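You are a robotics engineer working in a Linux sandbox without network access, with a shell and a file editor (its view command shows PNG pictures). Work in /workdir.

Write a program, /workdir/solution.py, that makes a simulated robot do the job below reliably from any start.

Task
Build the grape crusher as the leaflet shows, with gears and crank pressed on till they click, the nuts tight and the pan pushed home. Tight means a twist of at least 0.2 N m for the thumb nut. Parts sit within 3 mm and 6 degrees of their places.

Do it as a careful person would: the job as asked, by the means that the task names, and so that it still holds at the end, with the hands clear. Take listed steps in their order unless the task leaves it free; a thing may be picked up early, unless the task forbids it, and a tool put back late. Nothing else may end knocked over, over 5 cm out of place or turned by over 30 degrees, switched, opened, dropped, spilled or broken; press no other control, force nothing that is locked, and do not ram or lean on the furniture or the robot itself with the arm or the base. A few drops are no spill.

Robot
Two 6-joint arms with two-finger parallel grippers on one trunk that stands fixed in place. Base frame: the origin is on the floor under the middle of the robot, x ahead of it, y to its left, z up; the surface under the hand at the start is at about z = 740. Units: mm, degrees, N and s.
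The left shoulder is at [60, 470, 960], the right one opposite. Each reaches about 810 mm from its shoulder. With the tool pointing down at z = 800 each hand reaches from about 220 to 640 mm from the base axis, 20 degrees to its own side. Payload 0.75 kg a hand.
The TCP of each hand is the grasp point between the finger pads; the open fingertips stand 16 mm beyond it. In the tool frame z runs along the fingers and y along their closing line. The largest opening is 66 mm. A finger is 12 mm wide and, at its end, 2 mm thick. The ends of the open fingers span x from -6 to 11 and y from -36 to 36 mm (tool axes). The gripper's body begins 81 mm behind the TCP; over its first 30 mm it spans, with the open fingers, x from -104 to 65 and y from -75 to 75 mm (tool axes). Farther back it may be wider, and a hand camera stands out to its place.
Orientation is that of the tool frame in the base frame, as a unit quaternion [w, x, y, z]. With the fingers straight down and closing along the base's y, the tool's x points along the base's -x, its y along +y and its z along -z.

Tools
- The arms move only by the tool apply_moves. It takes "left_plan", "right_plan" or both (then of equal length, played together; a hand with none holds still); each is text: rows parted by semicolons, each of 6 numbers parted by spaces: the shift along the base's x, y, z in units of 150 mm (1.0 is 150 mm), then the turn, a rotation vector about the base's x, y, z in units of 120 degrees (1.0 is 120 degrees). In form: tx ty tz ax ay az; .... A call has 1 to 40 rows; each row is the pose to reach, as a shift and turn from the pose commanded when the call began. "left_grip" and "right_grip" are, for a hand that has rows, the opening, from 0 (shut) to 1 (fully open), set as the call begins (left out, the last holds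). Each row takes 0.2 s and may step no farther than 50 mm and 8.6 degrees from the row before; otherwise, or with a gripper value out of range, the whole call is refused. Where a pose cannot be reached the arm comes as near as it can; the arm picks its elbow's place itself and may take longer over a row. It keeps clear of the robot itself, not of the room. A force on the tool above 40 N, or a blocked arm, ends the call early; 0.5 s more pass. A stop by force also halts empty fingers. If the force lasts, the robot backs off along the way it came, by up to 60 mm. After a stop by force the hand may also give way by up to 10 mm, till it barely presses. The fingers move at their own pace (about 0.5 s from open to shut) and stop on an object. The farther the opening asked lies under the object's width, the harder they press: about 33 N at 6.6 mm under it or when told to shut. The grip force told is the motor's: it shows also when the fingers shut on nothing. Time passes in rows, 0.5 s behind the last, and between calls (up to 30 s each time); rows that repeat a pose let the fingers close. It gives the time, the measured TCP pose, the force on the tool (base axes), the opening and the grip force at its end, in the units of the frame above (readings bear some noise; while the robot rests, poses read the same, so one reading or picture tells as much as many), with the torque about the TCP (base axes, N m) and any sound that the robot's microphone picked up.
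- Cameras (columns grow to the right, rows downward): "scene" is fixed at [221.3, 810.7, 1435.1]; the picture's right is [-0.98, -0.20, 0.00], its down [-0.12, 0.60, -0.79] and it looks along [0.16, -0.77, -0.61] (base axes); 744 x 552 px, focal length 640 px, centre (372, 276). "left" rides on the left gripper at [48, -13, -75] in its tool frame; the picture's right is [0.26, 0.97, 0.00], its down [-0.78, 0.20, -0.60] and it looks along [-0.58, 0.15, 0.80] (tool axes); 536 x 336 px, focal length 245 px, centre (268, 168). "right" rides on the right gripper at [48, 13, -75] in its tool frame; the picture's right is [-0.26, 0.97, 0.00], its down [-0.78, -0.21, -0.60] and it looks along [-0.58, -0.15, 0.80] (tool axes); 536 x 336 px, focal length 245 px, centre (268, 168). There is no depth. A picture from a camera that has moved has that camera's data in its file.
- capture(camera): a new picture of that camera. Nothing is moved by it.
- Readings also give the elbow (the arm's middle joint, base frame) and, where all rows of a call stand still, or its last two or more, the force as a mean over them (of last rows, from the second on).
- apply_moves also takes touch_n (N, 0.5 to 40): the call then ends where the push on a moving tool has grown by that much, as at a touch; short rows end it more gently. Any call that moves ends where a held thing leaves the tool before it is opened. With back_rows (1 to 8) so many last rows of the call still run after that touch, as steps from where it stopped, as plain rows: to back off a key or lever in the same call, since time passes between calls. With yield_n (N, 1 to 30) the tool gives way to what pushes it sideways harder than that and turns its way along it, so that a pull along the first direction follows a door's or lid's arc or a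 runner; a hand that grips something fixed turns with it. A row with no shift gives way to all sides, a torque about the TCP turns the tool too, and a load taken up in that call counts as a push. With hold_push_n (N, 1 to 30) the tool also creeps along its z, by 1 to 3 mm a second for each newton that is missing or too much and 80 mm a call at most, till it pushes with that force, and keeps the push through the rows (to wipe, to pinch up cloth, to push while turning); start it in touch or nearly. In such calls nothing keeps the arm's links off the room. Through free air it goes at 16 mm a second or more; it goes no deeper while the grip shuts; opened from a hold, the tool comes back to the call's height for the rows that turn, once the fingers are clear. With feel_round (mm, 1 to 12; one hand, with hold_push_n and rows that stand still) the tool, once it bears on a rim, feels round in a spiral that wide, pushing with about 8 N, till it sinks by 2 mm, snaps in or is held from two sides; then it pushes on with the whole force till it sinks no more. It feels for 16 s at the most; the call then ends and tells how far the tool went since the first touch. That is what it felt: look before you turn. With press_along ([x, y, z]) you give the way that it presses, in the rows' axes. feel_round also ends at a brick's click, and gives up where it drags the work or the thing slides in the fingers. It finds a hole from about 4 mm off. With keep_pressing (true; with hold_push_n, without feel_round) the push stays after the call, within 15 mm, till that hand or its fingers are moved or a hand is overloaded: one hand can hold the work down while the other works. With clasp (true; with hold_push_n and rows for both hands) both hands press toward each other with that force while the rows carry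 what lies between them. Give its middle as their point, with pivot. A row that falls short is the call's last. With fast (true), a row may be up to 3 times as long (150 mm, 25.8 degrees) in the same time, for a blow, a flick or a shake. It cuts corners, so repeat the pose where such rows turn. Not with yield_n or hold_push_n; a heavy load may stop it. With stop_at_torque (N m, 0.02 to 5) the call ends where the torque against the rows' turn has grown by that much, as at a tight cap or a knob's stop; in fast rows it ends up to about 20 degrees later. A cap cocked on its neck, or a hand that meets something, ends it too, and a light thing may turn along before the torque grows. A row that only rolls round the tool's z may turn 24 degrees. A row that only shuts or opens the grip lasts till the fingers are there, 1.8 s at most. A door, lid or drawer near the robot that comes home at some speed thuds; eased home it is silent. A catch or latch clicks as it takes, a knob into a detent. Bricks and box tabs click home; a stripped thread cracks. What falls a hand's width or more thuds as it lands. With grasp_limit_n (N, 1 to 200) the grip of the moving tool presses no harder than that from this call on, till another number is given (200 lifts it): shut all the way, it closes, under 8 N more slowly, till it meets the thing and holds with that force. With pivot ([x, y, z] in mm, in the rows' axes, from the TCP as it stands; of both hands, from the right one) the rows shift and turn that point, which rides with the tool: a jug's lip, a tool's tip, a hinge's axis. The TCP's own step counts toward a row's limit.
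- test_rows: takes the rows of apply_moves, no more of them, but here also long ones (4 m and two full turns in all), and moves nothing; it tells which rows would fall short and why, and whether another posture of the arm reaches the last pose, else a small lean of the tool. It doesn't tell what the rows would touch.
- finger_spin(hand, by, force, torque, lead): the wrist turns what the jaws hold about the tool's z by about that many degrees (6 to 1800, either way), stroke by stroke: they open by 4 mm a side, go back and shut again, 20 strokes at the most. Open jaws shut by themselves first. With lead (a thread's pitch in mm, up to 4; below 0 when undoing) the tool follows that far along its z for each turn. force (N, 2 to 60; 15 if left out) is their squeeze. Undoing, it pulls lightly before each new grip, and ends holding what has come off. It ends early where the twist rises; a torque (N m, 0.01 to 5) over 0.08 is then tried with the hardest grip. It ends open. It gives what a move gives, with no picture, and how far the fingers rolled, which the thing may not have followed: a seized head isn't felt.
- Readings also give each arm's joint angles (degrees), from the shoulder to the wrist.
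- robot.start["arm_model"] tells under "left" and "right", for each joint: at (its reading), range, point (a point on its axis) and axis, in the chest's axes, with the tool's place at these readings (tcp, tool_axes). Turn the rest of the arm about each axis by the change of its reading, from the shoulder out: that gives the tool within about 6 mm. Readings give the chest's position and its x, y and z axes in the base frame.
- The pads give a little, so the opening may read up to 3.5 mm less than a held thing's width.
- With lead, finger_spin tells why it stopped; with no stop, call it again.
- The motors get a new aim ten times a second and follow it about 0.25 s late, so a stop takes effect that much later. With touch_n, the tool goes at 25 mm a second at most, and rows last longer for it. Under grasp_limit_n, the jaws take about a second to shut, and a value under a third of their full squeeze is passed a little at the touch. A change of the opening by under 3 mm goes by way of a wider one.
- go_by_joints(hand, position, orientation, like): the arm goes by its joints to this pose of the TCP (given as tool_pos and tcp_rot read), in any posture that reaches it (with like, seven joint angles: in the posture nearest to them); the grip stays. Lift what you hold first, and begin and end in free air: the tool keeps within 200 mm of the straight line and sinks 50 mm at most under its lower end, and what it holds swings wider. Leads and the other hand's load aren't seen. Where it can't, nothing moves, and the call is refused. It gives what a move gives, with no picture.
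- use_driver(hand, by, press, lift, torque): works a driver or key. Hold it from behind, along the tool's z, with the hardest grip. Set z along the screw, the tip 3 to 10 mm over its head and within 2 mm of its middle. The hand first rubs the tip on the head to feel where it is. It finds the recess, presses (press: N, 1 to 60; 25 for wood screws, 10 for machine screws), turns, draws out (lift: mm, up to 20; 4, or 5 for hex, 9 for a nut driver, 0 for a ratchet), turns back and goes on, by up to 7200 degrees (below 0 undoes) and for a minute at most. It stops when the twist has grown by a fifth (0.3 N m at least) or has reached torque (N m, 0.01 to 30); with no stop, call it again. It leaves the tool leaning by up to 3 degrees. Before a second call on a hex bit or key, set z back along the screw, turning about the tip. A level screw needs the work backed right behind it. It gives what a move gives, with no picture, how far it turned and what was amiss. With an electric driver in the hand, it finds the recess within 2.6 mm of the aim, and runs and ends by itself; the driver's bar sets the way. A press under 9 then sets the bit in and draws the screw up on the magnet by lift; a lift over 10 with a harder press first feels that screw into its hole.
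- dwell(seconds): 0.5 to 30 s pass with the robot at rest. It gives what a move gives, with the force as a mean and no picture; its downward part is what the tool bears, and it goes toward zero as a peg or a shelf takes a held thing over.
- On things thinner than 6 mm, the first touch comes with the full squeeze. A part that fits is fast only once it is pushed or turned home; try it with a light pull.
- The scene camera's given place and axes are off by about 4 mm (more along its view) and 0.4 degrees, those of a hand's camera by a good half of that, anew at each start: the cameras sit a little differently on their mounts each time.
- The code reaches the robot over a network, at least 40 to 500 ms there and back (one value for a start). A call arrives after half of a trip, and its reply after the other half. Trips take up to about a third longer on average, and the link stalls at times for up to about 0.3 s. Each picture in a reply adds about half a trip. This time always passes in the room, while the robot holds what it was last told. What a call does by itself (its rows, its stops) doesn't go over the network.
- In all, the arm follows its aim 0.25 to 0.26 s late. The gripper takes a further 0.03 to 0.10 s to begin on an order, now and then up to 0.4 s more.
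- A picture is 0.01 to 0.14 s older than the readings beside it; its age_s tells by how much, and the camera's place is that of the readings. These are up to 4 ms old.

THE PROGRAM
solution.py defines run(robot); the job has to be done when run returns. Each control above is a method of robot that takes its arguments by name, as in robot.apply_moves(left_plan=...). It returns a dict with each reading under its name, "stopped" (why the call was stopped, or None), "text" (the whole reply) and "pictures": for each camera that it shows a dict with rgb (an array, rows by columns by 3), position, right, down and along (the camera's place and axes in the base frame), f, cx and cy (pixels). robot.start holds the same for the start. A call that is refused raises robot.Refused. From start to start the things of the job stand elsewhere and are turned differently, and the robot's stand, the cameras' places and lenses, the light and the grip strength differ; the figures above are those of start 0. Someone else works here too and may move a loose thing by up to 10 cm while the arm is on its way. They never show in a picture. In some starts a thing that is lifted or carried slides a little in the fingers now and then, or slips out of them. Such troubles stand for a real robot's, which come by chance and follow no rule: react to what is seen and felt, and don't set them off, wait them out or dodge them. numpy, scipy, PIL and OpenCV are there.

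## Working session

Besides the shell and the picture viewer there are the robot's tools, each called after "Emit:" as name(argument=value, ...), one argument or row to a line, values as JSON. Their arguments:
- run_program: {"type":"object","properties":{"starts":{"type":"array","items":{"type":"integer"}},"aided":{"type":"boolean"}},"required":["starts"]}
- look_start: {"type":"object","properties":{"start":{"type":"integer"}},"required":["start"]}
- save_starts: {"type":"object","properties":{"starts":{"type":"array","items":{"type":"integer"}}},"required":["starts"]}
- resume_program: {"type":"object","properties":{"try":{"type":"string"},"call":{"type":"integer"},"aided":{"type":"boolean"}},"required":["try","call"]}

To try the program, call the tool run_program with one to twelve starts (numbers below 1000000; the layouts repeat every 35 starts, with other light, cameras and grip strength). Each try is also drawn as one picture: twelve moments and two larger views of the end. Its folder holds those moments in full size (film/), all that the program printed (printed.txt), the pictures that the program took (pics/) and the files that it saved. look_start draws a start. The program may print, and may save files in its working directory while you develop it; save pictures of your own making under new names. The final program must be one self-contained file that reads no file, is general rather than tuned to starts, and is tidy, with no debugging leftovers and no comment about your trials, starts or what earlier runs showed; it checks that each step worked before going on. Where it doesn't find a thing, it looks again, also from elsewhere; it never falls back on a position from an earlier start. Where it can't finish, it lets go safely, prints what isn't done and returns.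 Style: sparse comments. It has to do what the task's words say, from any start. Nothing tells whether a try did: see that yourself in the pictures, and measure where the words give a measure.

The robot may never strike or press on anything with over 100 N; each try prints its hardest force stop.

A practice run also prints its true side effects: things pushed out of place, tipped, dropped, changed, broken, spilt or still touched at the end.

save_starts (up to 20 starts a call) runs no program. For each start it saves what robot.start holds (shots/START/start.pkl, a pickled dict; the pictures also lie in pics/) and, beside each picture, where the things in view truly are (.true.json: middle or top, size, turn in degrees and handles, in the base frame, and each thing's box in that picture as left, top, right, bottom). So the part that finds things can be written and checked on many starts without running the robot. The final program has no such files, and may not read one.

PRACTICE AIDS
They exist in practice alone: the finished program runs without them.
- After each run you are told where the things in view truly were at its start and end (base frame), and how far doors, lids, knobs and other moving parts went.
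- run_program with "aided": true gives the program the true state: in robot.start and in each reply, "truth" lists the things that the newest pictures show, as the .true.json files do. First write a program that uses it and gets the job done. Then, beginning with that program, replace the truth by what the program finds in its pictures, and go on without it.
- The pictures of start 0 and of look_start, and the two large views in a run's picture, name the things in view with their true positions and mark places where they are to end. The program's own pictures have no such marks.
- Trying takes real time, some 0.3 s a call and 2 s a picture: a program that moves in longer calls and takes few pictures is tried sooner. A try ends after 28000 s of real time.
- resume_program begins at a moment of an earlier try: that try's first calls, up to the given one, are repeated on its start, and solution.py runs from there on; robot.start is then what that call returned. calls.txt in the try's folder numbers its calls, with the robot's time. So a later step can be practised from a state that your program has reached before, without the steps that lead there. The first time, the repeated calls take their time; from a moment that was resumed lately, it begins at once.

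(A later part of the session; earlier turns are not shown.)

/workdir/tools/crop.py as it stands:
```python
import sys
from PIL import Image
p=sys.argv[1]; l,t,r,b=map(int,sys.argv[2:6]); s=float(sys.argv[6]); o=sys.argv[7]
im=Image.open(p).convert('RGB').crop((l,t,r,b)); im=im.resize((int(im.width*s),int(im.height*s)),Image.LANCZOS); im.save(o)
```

```bash
cd /workdir; ls -R runs/004_start0 | head -70; head -30 runs/004_start0/printed.txt; head -5 runs/004_start0/calls.txt; python3 tools/crop.py runs/004_start0/p008.png 0 0 536 336 3 v/a.png
```

```text
runs/004_start0:
calls.txt
film
film.png
p000.pkl
p000.png
p001.pkl
p001.png
p002.pkl
p002.png
p003.pkl
p003.png
p004.pkl
p004.png
p005.pkl
p005.png
p006.pkl
p006.png
p007.pkl
p007.png
p008.pkl
p008.png
p009.pkl
p009.png
p010.pkl
p010.png
p011.pkl
p011.png
pics
printed.txt
solution.py

runs/004_start0/film:
00_0s.png
01_0s.png
02_3s.png
03_3s.png
04_8s.png
05_8s.png
06_13s.png
07_13s.png
08_19s.png
09_19s.png
10_20s.png
11_20s.png

runs/004_start0/pics:
000_left.json
000_left.png
000_right.json
000_right.png
000_scene.json
000_scene.png
002_scene.json
002_scene.png
005_right.json
005_right.png
008_right.json
008_right.png
010_right.json
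010_right.png
012_right.json
012_right.png
014_right.json
014_right.png
016_right.json
016_right.png
019_right.json
019_right.png
021_right.json
left go [ 300  350 1050] err [-0.3 -1.3  4.2] [-0.5  0.1  0. ] None [] F [2.0, -1.9, 1.1] j [26.5, -17.1, 0.0, 109.1, 0.5, 88.0, 26.4] t 2.4 2.84
time: 2.4
left_tool_pos: [299.7, 348.7, 1054.2]
left_tcp_rot: [-0.001, 0.0, 1.0, -0.004]
left_force: [2.0, -1.9, 1.1]
left_wrist_torque: [0.02, -0.01, 0.08]
left_gripper_width: 66.3
left_grip_force: 0.0
left_joint angles: [26.5, -17.1, 0.0, 109.1, 0.5, 88.0, 26.4]
left_elbow: [33.8, 485.7, 1266.3]
right_tool_pos: [367.2, -199.0, 1009.2]
right_tcp_rot: [-0.007, -0.002, 1.0, -0.008]
right_force: [-0.3, 0.6, -0.1]
right_wrist_torque: [0.04, 0.01, 0.02]
right_gripper_width: 66.2
right_grip_force: 0.0
right_joint angles: [41.5, 11.0, 0.0, 85.5, -0.1, 84.7, 41.2]
right_elbow: [143.2, -391.1, 1241.2]
left joints allow a turn about the tool's z of: [200.0, -140.0]
chest position: [-0.2, -0.2, 960.1]
chest axes: [[1.0, 0.0, 0.0], [0.0, 1.0, 0.0], [0.0, 0.0, 1.0]]
snap p000 1.56
taken
dict_keys(['stopped', 'text', 'taken', 'truth', 'pictures'])
right go [ 520 -200 1020] err [-2.4  0.7 -2.2] [-0.   0.4  0.6] None [] F [-4.9, -2.7, -0.1] j [35.8, 20.9, 0.0, 72.9, -15.1, 66.6, 38.7] t 4.9 2.44
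right go [ 755.8 -215.4  951.1] err [-102.3    7.2   31.2] [ 0.6 -0.4  0. ] None [] F [-2.5, 0.1, 1.0] j [27.1, 58.0, 0.0, 13.6, -10.9, 85.4, 25.8] t 6.8 2.13
snap p001 1.09
right go [ 764.5 -109.9  951.1] err [-111.6  -98.4   25.5] [0.2 0.3 0. ] None [] F [-1.9, -0.3, -0.5] j [27.1, 58.5, 0.0, 13.5, -10.8, 85.7, 25.7] t 8.0 1.16
snap p002 1.81
right go [773.3  -4.4 951.1] err [-120.2 -203.9   25.2] [ 0.2  0.3 -0.1] None [] F [-2.3, -0.7, -0.7] j [27.1, 58.7, 0.0, 13.2, -10.8, 85.8, 25.8] t 9.2 1.17
1 2.4 s apply_moves
2 2.6 s capture
3 4.9 s apply_moves
4 6.8 s apply_moves
5 7.0 s capture
```

View /workdir/runs/004_start0/film.png

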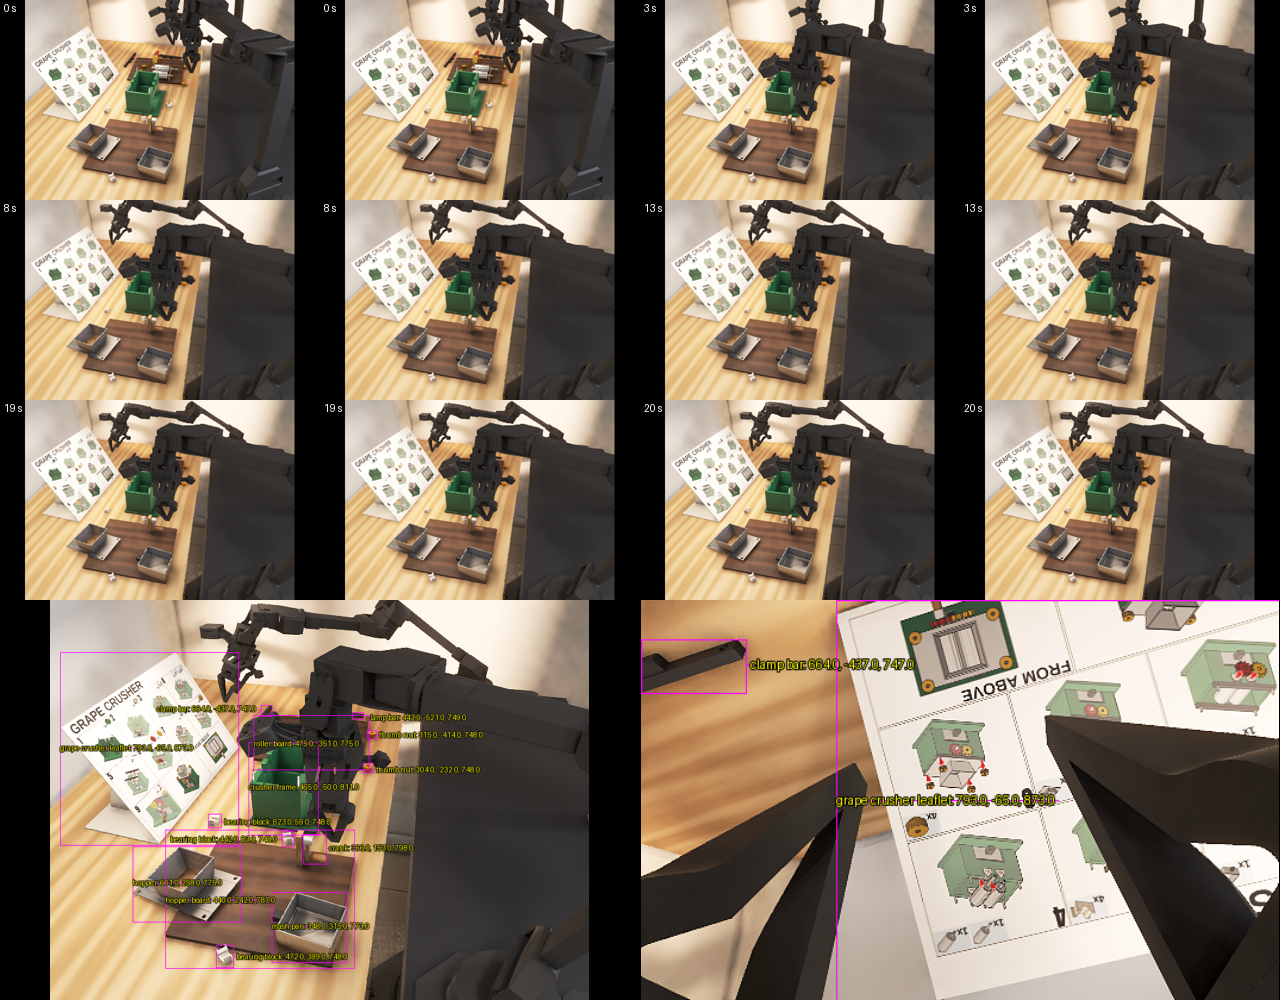

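```bash
cd /workdir; python3 - <<'E'
import pickle
r=pickle.load(open('runs/004_start0/p000.pkl','rb'))
for t in r['truth']: print(t)
r=pickle.load(open('runs/004_start0/p011.pkl','rb'))
print(r['read']['text'])
print({k:v for k,v in r.items() if k not in('rgb','read','truth')})
for t in r['truth']: print(t)
E
cat runs/004_start0/pics/021_right.json
```

```text
{'name': 'mash pan', 'centre': [348.0, 315.0, 773.0], 'size': [89.0, 124.0, 44.0], 'yaw': 81.0, 'tilt': 0, 'foot_top_z': [751.0, 795.0]}
{'name': 'bearing block', 'centre': [623.0, 59.0, 748.0], 'size': [28.0, 18.0, 17.0], 'yaw': 89.0, 'tilt': 0, 'foot_top_z': [740.0, 757.0]}
{'name': 'bearing block', 'centre': [349.0, -38.0, 748.0], 'size': [28.0, 18.0, 17.0], 'yaw': 29.0, 'tilt': 0, 'foot_top_z': [740.0, 757.0]}
{'name': 'bearing block', 'centre': [442.0, 83.0, 748.0], 'size': [28.0, 18.0, 17.0], 'yaw': -59.0, 'tilt': 0, 'foot_top_z': [740.0, 757.0]}
{'name': 'bearing block', 'centre': [472.0, 389.0, 748.0], 'size': [28.0, 18.0, 17.0], 'yaw': -45.0, 'tilt': 0, 'foot_top_z': [740.0, 757.0]}
{'name': 'short shaft roller', 'centre': [434.0, -255.0, 776.0], 'size': [40.0, 40.0, 131.0], 'yaw': -86.0, 'tilt': 90, 'foot_top_z': [753.0, 799.0]}
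{'name': 'long shaft roller', 'centre': [428.0, -326.0, 776.0], 'size': [40.0, 40.0, 151.0], 'yaw': -86.0, 'tilt': 90, 'foot_top_z': [753.0, 799.0]}
{'name': 'clamp bar', 'centre': [443.0, -521.0, 749.0], 'size': [180.0, 14.0, 18.0], 'yaw': 176.0, 'tilt': 0, 'foot_top_z': [740.0, 758.0]}
{'name': 'clamp bar', 'centre': [664.0, -437.0, 747.0], 'size': [180.0, 14.0, 18.0], 'yaw': -94.0, 'tilt': 90, 'foot_top_z': [740.0, 754.0]}
{'name': 'hopper', 'centre': [601.0, 258.0, 775.0], 'size': [180.0, 114.0, 50.0], 'yaw': -15.0, 'tilt': 6, 'foot_top_z': [740.0, 810.0]}
{'name': 'crank', 'centre': [366.0, 153.0, 798.0], 'size': [31.0, 64.0, 44.0], 'yaw': -90.0, 'tilt': 90, 'foot_top_z': [763.0, 833.0]}
{'name': 'thumb nut', 'centre': [304.0, -232.0, 748.0], 'size': [26.0, 26.0, 16.0], 'yaw': -22.0, 'tilt': 0, 'foot_top_z': [740.0, 756.0]}
{'name': 'thumb nut', 'centre': [560.0, -285.0, 759.0], 'size': [26.0, 26.0, 16.0], 'yaw': -61.0, 'tilt': 0, 'foot_top_z': [751.0, 767.0]}
{'name': 'thumb nut', 'centre': [315.0, -414.0, 748.0], 'size': [26.0, 26.0, 16.0], 'yaw': 32.0, 'tilt': 0, 'foot_top_z': [740.0, 756.0]}
{'name': 'thumb nut', 'centre': [554.0, -347.0, 759.0], 'size': [26.0, 26.0, 16.0], 'yaw': 27.0, 'tilt': 0, 'foot_top_z': [751.0, 767.0]}
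{'name': 'crusher frame', 'centre': [465.0, -50.0, 811.0], 'size': [200.0, 158.0, 142.0], 'yaw': -90.0, 'tilt': 0, 'foot_top_z': [740.0, 882.0]}
time: 18.8
left_tool_pos: [298.5, 349.4, 1053.6]
left_tcp_rot: [-0.003, 0.0, 1.0, -0.004]
left_force: [1.6, -0.9, 1.1]
left_wrist_torque: [0.08, -0.02, 0.01]
left_gripper_width: 66.3
left_grip_force: 0.0
left_joint angles: [26.4, -17.3, 0.0, 109.4, 0.6, 88.0, 26.4]
left_elbow: [31.6, 483.5, 1265.2]
right_tool_pos: [656.3, -201.1, 937.9]
right_tcp_rot: [0.198, -0.002, 0.98, 0.002]
right_force: [1.8, 0.7, -1.7]
right_wrist_torque: [-0.05, 0.05, 0.03]
right_gripper_width: 66.2
right_grip_force: 0.0
right_joint angles: [27.3, 62.6, 0.0, 12.7, -10.0, 84.3, 26.2]
right_elbow: [321.3, -335.8, 1045.8]
right hand out of reach, approached as far as the arm can: row 1 (row 1: the arm is stretched; short by 26.0 mm and 2.0 degrees)
right joints allow a turn about the tool's z of: [150.0, -200.0]
chest position: [-0.2, -0.2, 960.1]
chest axes: [[1.0, 0.0, 0.0], [0.0, 1.0, 0.0], [0.0, 0.0, 1.0]]
{'position': array([ 582.6, -189.6,  987.4]), 'right': array([0.2306, 0.968 , 0.0994]), 'down': array([ 0.489 , -0.2037,  0.8482]), 'along': array([ 0.8413, -0.147 , -0.5203]), 'f': 245.2, 'cx': 268.0, 'cy': 168.0, 'age_s': 0.025, 'cam': 'right'}
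{'name': 'mash pan', 'centre': [348.0, 315.0, 773.0], 'size': [89.0, 124.0, 44.0], 'yaw': 81.0, 'tilt': 0, 'foot_top_z': [751.0, 795.0]}
{'name': 'bearing block', 'centre': [623.0, 59.0, 748.0], 'size': [28.0, 18.0, 17.0], 'yaw': 89.0, 'tilt': 0, 'foot_top_z': [740.0, 757.0]}
{'name': 'bearing block', 'centre': [349.0, -38.0, 748.0], 'size': [28.0, 18.0, 17.0], 'yaw': 29.0, 'tilt': 0, 'foot_top_z': [740.0, 757.0]}
{'name': 'bearing block', 'centre': [442.0, 83.0, 748.0], 'size': [28.0, 18.0, 17.0], 'yaw': -59.0, 'tilt': 0, 'foot_top_z': [740.0, 757.0]}
{'name': 'bearing block', 'centre': [472.0, 389.0, 748.0], 'size': [28.0, 18.0, 17.0], 'yaw': -45.0, 'tilt': 0, 'foot_top_z': [740.0, 757.0]}
{'name': 'short shaft roller', 'centre': [434.0, -255.0, 776.0], 'size': [40.0, 40.0, 131.0], 'yaw': -86.0, 'tilt': 90, 'foot_top_z': [753.0, 799.0]}
{'name': 'clamp bar', 'centre': [443.0, -521.0, 749.0], 'size': [180.0, 14.0, 18.0], 'yaw': 176.0, 'tilt': 0, 'foot_top_z': [740.0, 758.0]}
{'name': 'clamp bar', 'centre': [664.0, -437.0, 747.0], 'size': [180.0, 14.0, 18.0], 'yaw': -94.0, 'tilt': 90, 'foot_top_z': [740.0, 754.0]}
{'name': 'hopper', 'centre': [601.0, 258.0, 775.0], 'size': [180.0, 114.0, 50.0], 'yaw': -15.0, 'tilt': 6, 'foot_top_z': [740.0, 810.0]}
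{'name': 'crank', 'centre': [366.0, 153.0, 798.0], 'size': [31.0, 64.0, 44.0], 'yaw': -90.0, 'tilt': 90, 'foot_top_z': [763.0, 833.0]}
{'name': 'thumb nut', 'centre': [304.0, -232.0, 748.0], 'size': [26.0, 26.0, 16.0], 'yaw': -22.0, 'tilt': 0, 'foot_top_z': [740.0, 756.0]}
{'name': 'thumb nut', 'centre': [315.0, -414.0, 748.0], 'size': [26.0, 26.0, 16.0], 'yaw': 32.0, 'tilt': 0, 'foot_top_z': [740.0, 756.0]}
{'name': 'grape crusher leaflet', 'centre': [793.0, -65.0, 873.0], 'size': [420.0, 193.0, 265.0], 'yaw': -95.0, 'tilt': 0, 'foot_top_z': [740.0, 1005.0]}
{'name': 'crusher frame', 'centre': [465.0, -50.0, 811.0], 'size': [200.0, 158.0, 142.0], 'yaw': -90.0, 'tilt': 0, 'foot_top_z': [740.0, 882.0]}
{'name': 'roller board', 'centre': [475.0, -351.0, 775.0], 'size': [260.0, 300.0, 70.0], 'yaw': -86.0, 'tilt': 0, 'foot_top_z': [740.0, 810.0]}
{'name': 'hopper board', 'centre': [440.0, 242.0, 787.0], 'size': [260.0, 300.0, 95.0], 'yaw': -90.0, 'tilt': 0, 'foot_top_z': [740.0, 835.0]}
{"position": [581.6, -192.0, 1012.0], "right": [0.2316, 0.9661, 0.1142], "down": [0.4528, -0.211, 0.8663], "along": [0.861, -0.1489, -0.4863], "f": 245.2, "cx": 268.0, "cy": 168.0, "age_s": 0.037}
```

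```bash
cd /workdir; cat > src/x_base.py <<'E'
import math
import time
import pickle
import numpy as np
import cv2
from scipy.spatial.transform import Rotation as Rot

DOWN = np.diag([-1.0, 1.0, -1.0])
SIDE = {'left': -1, 'right': 1}
LIM = np.array([[-175, 175], [-104, 70], [2, 178], [-175, 175], [-105, 126], [-175, 175.]])

def rot(axis, deg):
    a = np.asarray({'x': (1,0,0), 'y': (0,1,0), 'z': (0,0,1)}[axis] if isinstance(axis, str) else axis, float)
    return Rot.from_rotvec(a / np.linalg.norm(a) * math.radians(deg)).as_matrix()
def qmat(q):
    return Rot.from_quat([q[1], q[2], q[3], q[0]]).as_matrix()
def rvec(R):
    return np.degrees(Rot.from_matrix(R).as_rotvec())
def rmat(v):
    return Rot.from_rotvec(np.radians(v)).as_matrix()
def shoulder(h):
    return np.array([60, -470 * SIDE[h], 960.])
def fk(h, q):
    s = SIDE[h]
    A = rot('z', s * q[0]) @ rot('y', q[1]); B = A @ rot('y', q[2])
    R = B @ rot('z', s * q[3]) @ rot('y', q[4]) @ rot('z', s * q[5])
    return shoulder(h) + A @ [60, 0, 300] + B @ [0, 0, 300] + R @ [0, 0, 200], R
def ik(h, p, R, near=None, reach=600):
    s = SIDE[h]
    w = np.asarray(p) - R[:, 2] * 200 - shoulder(h)
    d = np.linalg.norm(w); L = math.hypot(60, 300); o = math.degrees(math.atan2(60, 300))
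    if d > reach or d < 120: return None
    q0 = math.degrees(math.atan2(w[1], w[0]))
    bend = 180 - math.degrees(math.acos((L * L + 300 ** 2 - d * d) / (2 * L * 300)))
    q1 = math.degrees(math.atan2(math.hypot(w[0], w[1]), w[2]) - math.acos((L * L + d * d - 300 ** 2) / (2 * L * d))) - o
    q2 = bend + o
    M = (rot('z', q0) @ rot('y', q1 + q2)).T @ R
    out = []
    for sg in (1, -1):
        b = sg * math.degrees(math.acos(np.clip(M[2, 2], -1, 1)))
        a = math.degrees(math.atan2(sg * M[1, 2], sg * M[0, 2])); c = math.degrees(math.atan2(sg * M[2, 1], -sg * M[2, 0]))
        q = np.array([s * q0, q1, q2, s * a, b, s * c])
        if (q > LIM[:, 0] + 2).all() and (q < LIM[:, 1] - 2).all(): out.append(q)
    if not out: return None
    if near is None: return out[0]
    return min(out, key=lambda q: np.abs(q - near).sum())
def camoff(h):
    return np.array([48, -13 if h == 'left' else 13, -75.0])
def toolR(az, tilt, roll):
    "tool z leaning by tilt toward azimuth az; roll: turn about the vertical of the plain downward pose"
    return rot([math.sin(math.radians(az)), -math.cos(math.radians(az)), 0], tilt) @ rot('z', roll) @ DOWN

class X:
    def __init__(s, robot):
        s.r = robot; s.last = robot.start; s.log = []; s.n = 0
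        s.cmd = {h: s.pose(h) for h in SIDE}
    def pose(s, h):
        return np.array(s.last[h + '_tool_pos']), qmat(s.last[h + '_tcp_rot'])
    def q(s, h):
        return np.delete(np.array(s.last[h + '_joint angles']), 2)
    def call(s, name, **k):
        t = time.time()
        r = getattr(s.r, name)(**k)
        if 'left_tool_pos' in r: s.last = r
        s.dt = time.time() - t
        return r
    def play(s, h, poses, **k):
        for i in range(0, len(poses), 40):
            p0, R0 = s.cmd[h]
            rows = [np.r_[(p - p0) / 150, rvec(R @ R0.T) / 120] for p, R in poses[i:i + 40]]
            r = s.call('apply_moves', **{h + '_plan': '; '.join(' '.join('%.5f' % x for x in r) for r in rows)}, **k)
            s.cmd[h] = poses[i:i + 40][-1]
            if r['stopped'] or 'out of reach' in r['text']:
                s.cmd[h] = s.pose(h); print('STOP', r['stopped'], [l for l in r['text'].split('\n') if not l.startswith(('left_', 'right_', 'chest', 'time'))])
                break
        return r
    def rep(s, h, tag):
        p, R = s.cmd[h]; p1, R1 = s.pose(h); r = s.last
        print(h, tag, np.round(p, 1), 'err', np.round(p1 - p, 1), np.round(rvec(R1 @ R.T), 1), 'F', r[h + '_force'], 'T', r[h + '_wrist_torque'], 'w', r[h + '_gripper_width'], 'j', s.q(h), 't', r['time'], round(s.dt, 2))
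    def line(s, h, p, R=None, step=30, astep=8, hold=1, **k):
        p0, R0 = s.cmd[h]
        R = R0 if R is None else R
        d = np.array(p, float) - p0; w = rvec(R @ R0.T)
        n = max(1, int(math.ceil(max(np.linalg.norm(d) / step, np.linalg.norm(w) / astep))))
        r = s.play(h, [(p0 + d * t, rmat(w * t) @ R0) for t in np.minimum(1, np.arange(1, n + hold + 1) / n)], **k)
        s.rep(h, 'line')
        return r
    def go(s, h, p, R, step=40, **k):
        q0 = ik(h, *s.cmd[h], near=s.q(h), reach=605.9)
        if q0 is None: q0 = s.q(h)
        q1 = ik(h, p, R, near=q0)
        if q1 is None:
            print('NO IK', h, p); return None
        n = 1
        while True:
            P = [s.cmd[h]] + [fk(h, q0 + (q1 - q0) * t) for t in np.arange(1, n + 1) / n]
            if all(np.linalg.norm(a[0] - b[0]) < step and np.linalg.norm(rvec(a[1] @ b[1].T)) < 8.3 for a, b in zip(P, P[1:])): break
            n += 1
        r = s.play(h, P[1:] + P[-1:], **k)
        s.rep(h, 'go')
        return r
    def snap(s, cam, name=None):
        r = s.call('capture', camera=cam)
        rec = dict(r['pictures'][cam]); rec['cam'] = cam; rec['read'] = {k: v for k, v in s.last.items() if k not in ('pictures', 'arm_model')}
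        rec['truth'] = r.get('truth')
        name = name or 'p%03d' % s.n
        s.n += 1
        pickle.dump(rec, open(name + '.pkl', 'wb'))
        cv2.imwrite(name + '.png', rec['rgb'][:, :, ::-1])
        print('snap', name, round(s.dt, 2))
        return r
    def look(s, h, target, dist, R, **k):
        off = camoff(h)
        d = R @ (-off / np.linalg.norm(off))
        return s.go(h, np.array(target) - d * dist - R @ off, R, **k)
E
cat > src/e1.py <<'E'

def run(robot):
    x = X(robot)
    bl = np.array([716, 156, 740.]); br = np.array([681, -266, 740.]); up = np.array([156, -13, 262.])
    for h, cells in (('right', [(0.875, .72), (.625, .72), (.625, .46), (.875, .46), (.85, .18), (.5, .18)]), ('left', [(.375, .72), (.125, .72), (.125, .46), (.375, .46), (.17, .18)])):
        for u, v in cells:
            t = bl + (br - bl) * u + up * v
            best = None
            for dist in range(120, 260, 10):
                for tilt in range(20, 85, 5):
                    az = 20 * SIDE[h] + (15 * SIDE[h] if abs(u - .5) < .2 else 0)
                    R = toolR(az, tilt, az)
                    off = camoff(h); d = R @ (-off / np.linalg.norm(off))
                    p = t - d * dist - R @ off
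                    q = ik(h, p, R)
                    if q is not None and q[4] > 15 and (p - R[:, 2] * 200)[2] > 930 and p[2] > 840:
                        best = (dist, R); break
                if best: break
            print(u, v, best and best[0], tilt)
            if best:
                x.look(h, t, *best); x.snap(h)
        x.go(h, [400, -350 * SIDE[h], 1020], DOWN)
E
cat src/x_base.py src/e1.py > solution.py
python3 - <<'E'
exec(open('/workdir/src/x_base.py').read())
import pickle
for n in range(3):
    s=pickle.load(open(f'shots/{n}/start.pkl','rb'))
    for h in SIDE:
        q=np.delete(s[h+'_joint angles'],2); p,R=fk(h,q)
        print(p-s[h+'_tool_pos'],rvec(R@qmat(s[h+'_tcp_rot']).T), ik(h,p,R)-q)
E
```

```text
[ 0.05848931 -0.55551841 -0.56148336] [-0.04747917  0.12196536 -0.07697987] [-1.42108547e-14 -2.48689958e-14  0.00000000e+00 -7.21644966e-16
  2.84217094e-14 -7.10542736e-15]
[ 0.05075502  0.72097805 -0.08449124] [0.0758342  0.02428803 0.07011727] [ 0.00000000e+00  8.88178420e-15  1.42108547e-14  9.54183305e-16
 -4.26325641e-14  0.00000000e+00]
[ 0.05724028 -0.2640864  -1.1879214 ] [0.03613625 0.07308396 0.01637783] [ 0.00000000e+00  1.42108547e-14 -7.10542736e-15 -5.82867088e-16
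 -1.42108547e-14  7.10542736e-15]
[ 0.34261632  0.13791894 -0.36025226] [-0.04396867  0.0345538  -0.01444756] [ 7.10542736e-15 -4.44089210e-15 -1.42108547e-14 -1.09884159e-16
  1.42108547e-14  1.42108547e-14]
[ 0.46222748 -0.21524543 -0.20400066] [-0.04503337  0.01444334  0.02964383] [ 0.00000000e+00  1.11022302e-14 -1.42108547e-14 -1.74899464e-16
 -1.42108547e-14 -7.10542736e-15]
[ 0.24788379  0.44620504 -0.55629555] [ 0.0131918   0.07036197 -0.03488838] [ 0.00000000e+00  2.13162821e-14 -2.84217094e-14 -3.52495810e-15
 -1.42108547e-14  0.00000000e+00]
```

Emit:
run_program(
  starts=[0],
  aided=true,
)

```text
start 0: the program ran to its end; ended at 31 s after 24 calls; force stops 0; side effects: none; picture: runs/005_start0/film.png
truly, at the start (base frame, mm): mash pan middle [348.0, 315.0, 773.0], turned 81.0 degrees; bearing block middle [623.0, 59.0, 748.0], turned 89.0 degrees; bearing block middle [349.0, -38.0, 748.0], turned 29.0 degrees; bearing block middle [442.0, 83.0, 748.0], turned -59.0 degrees; bearing block middle [472.0, 389.0, 748.0], turned -45.0 degrees; short shaft roller middle [434.0, -255.0, 776.0], turned -86.0 degrees; long shaft roller middle [428.0, -326.0, 776.0], turned -86.0 degrees; clamp bar middle [443.0, -521.0, 749.0], turned 176.0 degrees; clamp bar middle [664.0, -437.0, 747.0], turned -94.0 degrees; hopper middle [601.0, 258.0, 775.0], turned -15.0 degrees; gear middle [490.0, -388.0, 795.0], turned -86.0 degrees; gear middle [494.0, -452.0, 795.0], turned -86.0 degrees; crank middle [366.0, 153.0, 798.0], turned -90.0 degrees; thumb nut middle [304.0, -232.0, 748.0], turned -22.0 degrees; thumb nut middle [560.0, -285.0, 759.0], turned -61.0 degrees; thumb nut middle [315.0, -414.0, 748.0], turned 32.0 degrees
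truly, at the end (base frame, mm): mash pan middle [348.0, 315.0, 773.0], turned 81.0 degrees; bearing block middle [623.0, 59.0, 748.0], turned 89.0 degrees; bearing block middle [349.0, -38.0, 748.0], turned 29.0 degrees; bearing block middle [442.0, 83.0, 748.0], turned -59.0 degrees; bearing block middle [472.0, 389.0, 748.0], turned -45.0 degrees; short shaft roller middle [434.0, -255.0, 776.0], turned -86.0 degrees; long shaft roller middle [428.0, -326.0, 776.0], turned -86.0 degrees; clamp bar middle [443.0, -521.0, 749.0], turned 176.0 degrees; clamp bar middle [664.0, -437.0, 747.0], turned -94.0 degrees; hopper middle [601.0, 258.0, 775.0], turned -15.0 degrees; gear middle [490.0, -388.0, 795.0], turned -86.0 degrees; gear middle [494.0, -452.0, 795.0], turned -86.0 degrees; crank middle [366.0, 153.0, 798.0], turned -90.0 degrees; thumb nut middle [304.0, -232.0, 748.0], turned -22.0 degrees; thumb nut middle [560.0, -285.0, 759.0], turned -61.0 degrees; thumb nut middle [315.0, -414.0, 748.0], turned 32.0 degrees
.875 0.72 120 55
right go [ 768.3 -228.7  929.9] err [-6.6  4.3 -9.2] [0.4 1.4 1.1] F [-9.4, -1.3, 1.1] T [-0.05, 0.1, -0.03] w 66.2 j [18.6 57.1 39.4  5.  29.8 -5.2] t 3.2 3.66
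snap p000 1.11
0.625 0.72 140 70
right go [ 762.7 -138.9  917.8] err [ -2.9  -0.3 -10.2] [0.  1.1 1.1] F [-4.1, -1.0, 3.7] T [0.0, 0.02, 0.04] w 66.2 j [ 21.8  64.9  35.6  51.7  17.4 -55. ] t 5.3 2.35
snap p001 1.75
0.625 0.46 120 60
right go [ 739.1 -127.2  859.2] err [ 6.8 -7.6 13.4] [ 0.8 -1.4  0.2] F [-3.5, -2.3, 6.9] T [-0.17, -0.06, -0.08] w 66.2 j [ 23.4  65.3  37.   32.2  19.5 -36.5] t 6.9 1.73
snap p002 1.13
0.875 0.46 120 40
right go [ 729.  -224.8  869.4] err [ -4.5  -0.9 -24. ] [-0.1  1.8  0.7] F [9.8, 3.2, -1.9] T [0.03, -0.05, 0.01] w 66.2 j [20.  59.9 41.   1.2 40.8 -1.2] t 8.9 2.26
snap p003 1.0
0.85 0.18 180 20
right go [ 643.4 -217.   841.2] err [ -5.2  -3.7 -17.1] [0.3 1.6 0.3] F [8.0, 3.7, -1.2] T [0.03, -0.05, 0.04] w 66.2 j [23.4 53.3 51.7 -0.2 56.5  3.3] t 10.8 1.75
snap p004 1.73
0.5 0.18 210 30
right go [ 630.3 -103.6  841.8] err [-6.1 -1.7 -2.3] [0.1 1.5 0.4] F [-5.7, -3.9, 0.6] T [-0.05, 0.07, -0.01] w 66.2 j [32.2 56.1 46.   3.2 49.  -4.4] t 12.6 1.74
snap p005 1.09
right go [ 400. -350. 1020.] err [3.7 5.2 0.1] [0.3 0.5 0.7] F [4.8, 1.3, 0.5] T [0.0, -0.05, 0.03] w 66.2 j [19.8  1.9 95.4  0.5 83.1 18.9] t 16.0 3.28
0.375 0.72 210 65
left go [708.8  41.7 912.9] err [ -4.9   2.9 -11.3] [ 0.4  1.9 -0.9] F [-8.5, 3.9, 1.3] T [0.02, 0.06, 0.02] w 66.3 j [ 32.6  64.7  33.4   9.8  19.1 -10.1] t 19.9 5.0
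snap p006 1.19
0.125 0.72 170 65
left go [746.3 109.9 918.1] err [ -1.5   6.5 -16.2] [ 0.5  1.8 -0.7] F [0.5, 0.3, 0.1] T [-0.02, -0.06, -0.06] w 66.3 j [ 29.3  64.8  33.3 -22.5  20.4  25.2] t 21.5 1.63
snap p007 1.99
0.125 0.46 140 60
left go [734.5 107.4 858.3] err [-0.4  4.3 -3.1] [-0.   0.5 -0.8] F [1.0, 1.1, 0.9] T [-0.02, -0.04, -0.03] w 66.3 j [ 30.   67.4  34.9 -23.4  20.1  26.9] t 23.3 1.41
snap p008 1.14
0.375 0.46 190 55
left go [685.4  36.6 864.6] err [ -8.7   4.7 -28.7] [ 1.1  2.8 -0.9] F [-1.3, 0.5, -1.4] T [-0.01, -0.04, 0.02] w 66.3 j [34.4 67.5 34.3  3.7 26.2 -3.6] t 25.1 1.74
snap p009 1.21
0.17 0.18 210 30
left go [633.1 101.7 841.8] err [ -4.2   4.8 -23.2] [ 0.2  1.7 -0.7] F [8.1, -6.3, -2.1] T [-0.02, -0.01, -0.03] w 66.3 j [34.4 60.  42.3 -7.9 50.4 17.3] t 27.2 2.0
snap p010 1.86
left go [ 400.  350. 1020.] err [ 0.4 -1.9 -1.3] [-0.6  0.5 -0.5] F [4.0, -1.9, 1.1] T [-0.01, -0.06, -0.07] w 66.3 j [19.3  1.1 96.6  0.7 82.6 18.7] t 30.6 3.36
```

```bash
cd /workdir; cat > tools/mont.py <<'E'
import sys
from PIL import Image, ImageDraw
# usage: mont.py out scale cols flip files...
o=sys.argv[1]; s=float(sys.argv[2]); cols=int(sys.argv[3]); flip=int(sys.argv[4]); fs=sys.argv[5:]
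ims=[]
for f in fs:
    im=Image.open(f).convert('RGB')
    if flip and im.width==536: im=im.rotate(180)
    im=im.resize((int(im.width*s),int(im.height*s)),Image.LANCZOS)
    ImageDraw.Draw(im).text((3,3),f.split('/')[-1],fill=(255,0,255))
    ims.append(im)
w=max(i.width for i in ims); h=max(i.height for i in ims)
W=Image.new('RGB',(w*cols,h*((len(ims)+cols-1)//cols)))
for i,im in enumerate(ims): W.paste(im,((i%cols)*w,(i//cols)*h))
W.save(o)
E
d=runs/005_start0; python3 tools/mont.py v/a.png 1.85 2 1 $d/p00[0-5].png;  python3 tools/mont.py v/b.png 1.85 2 1 $d/p00[6-9].png $d/p010.png
```

```text
(no output)
```

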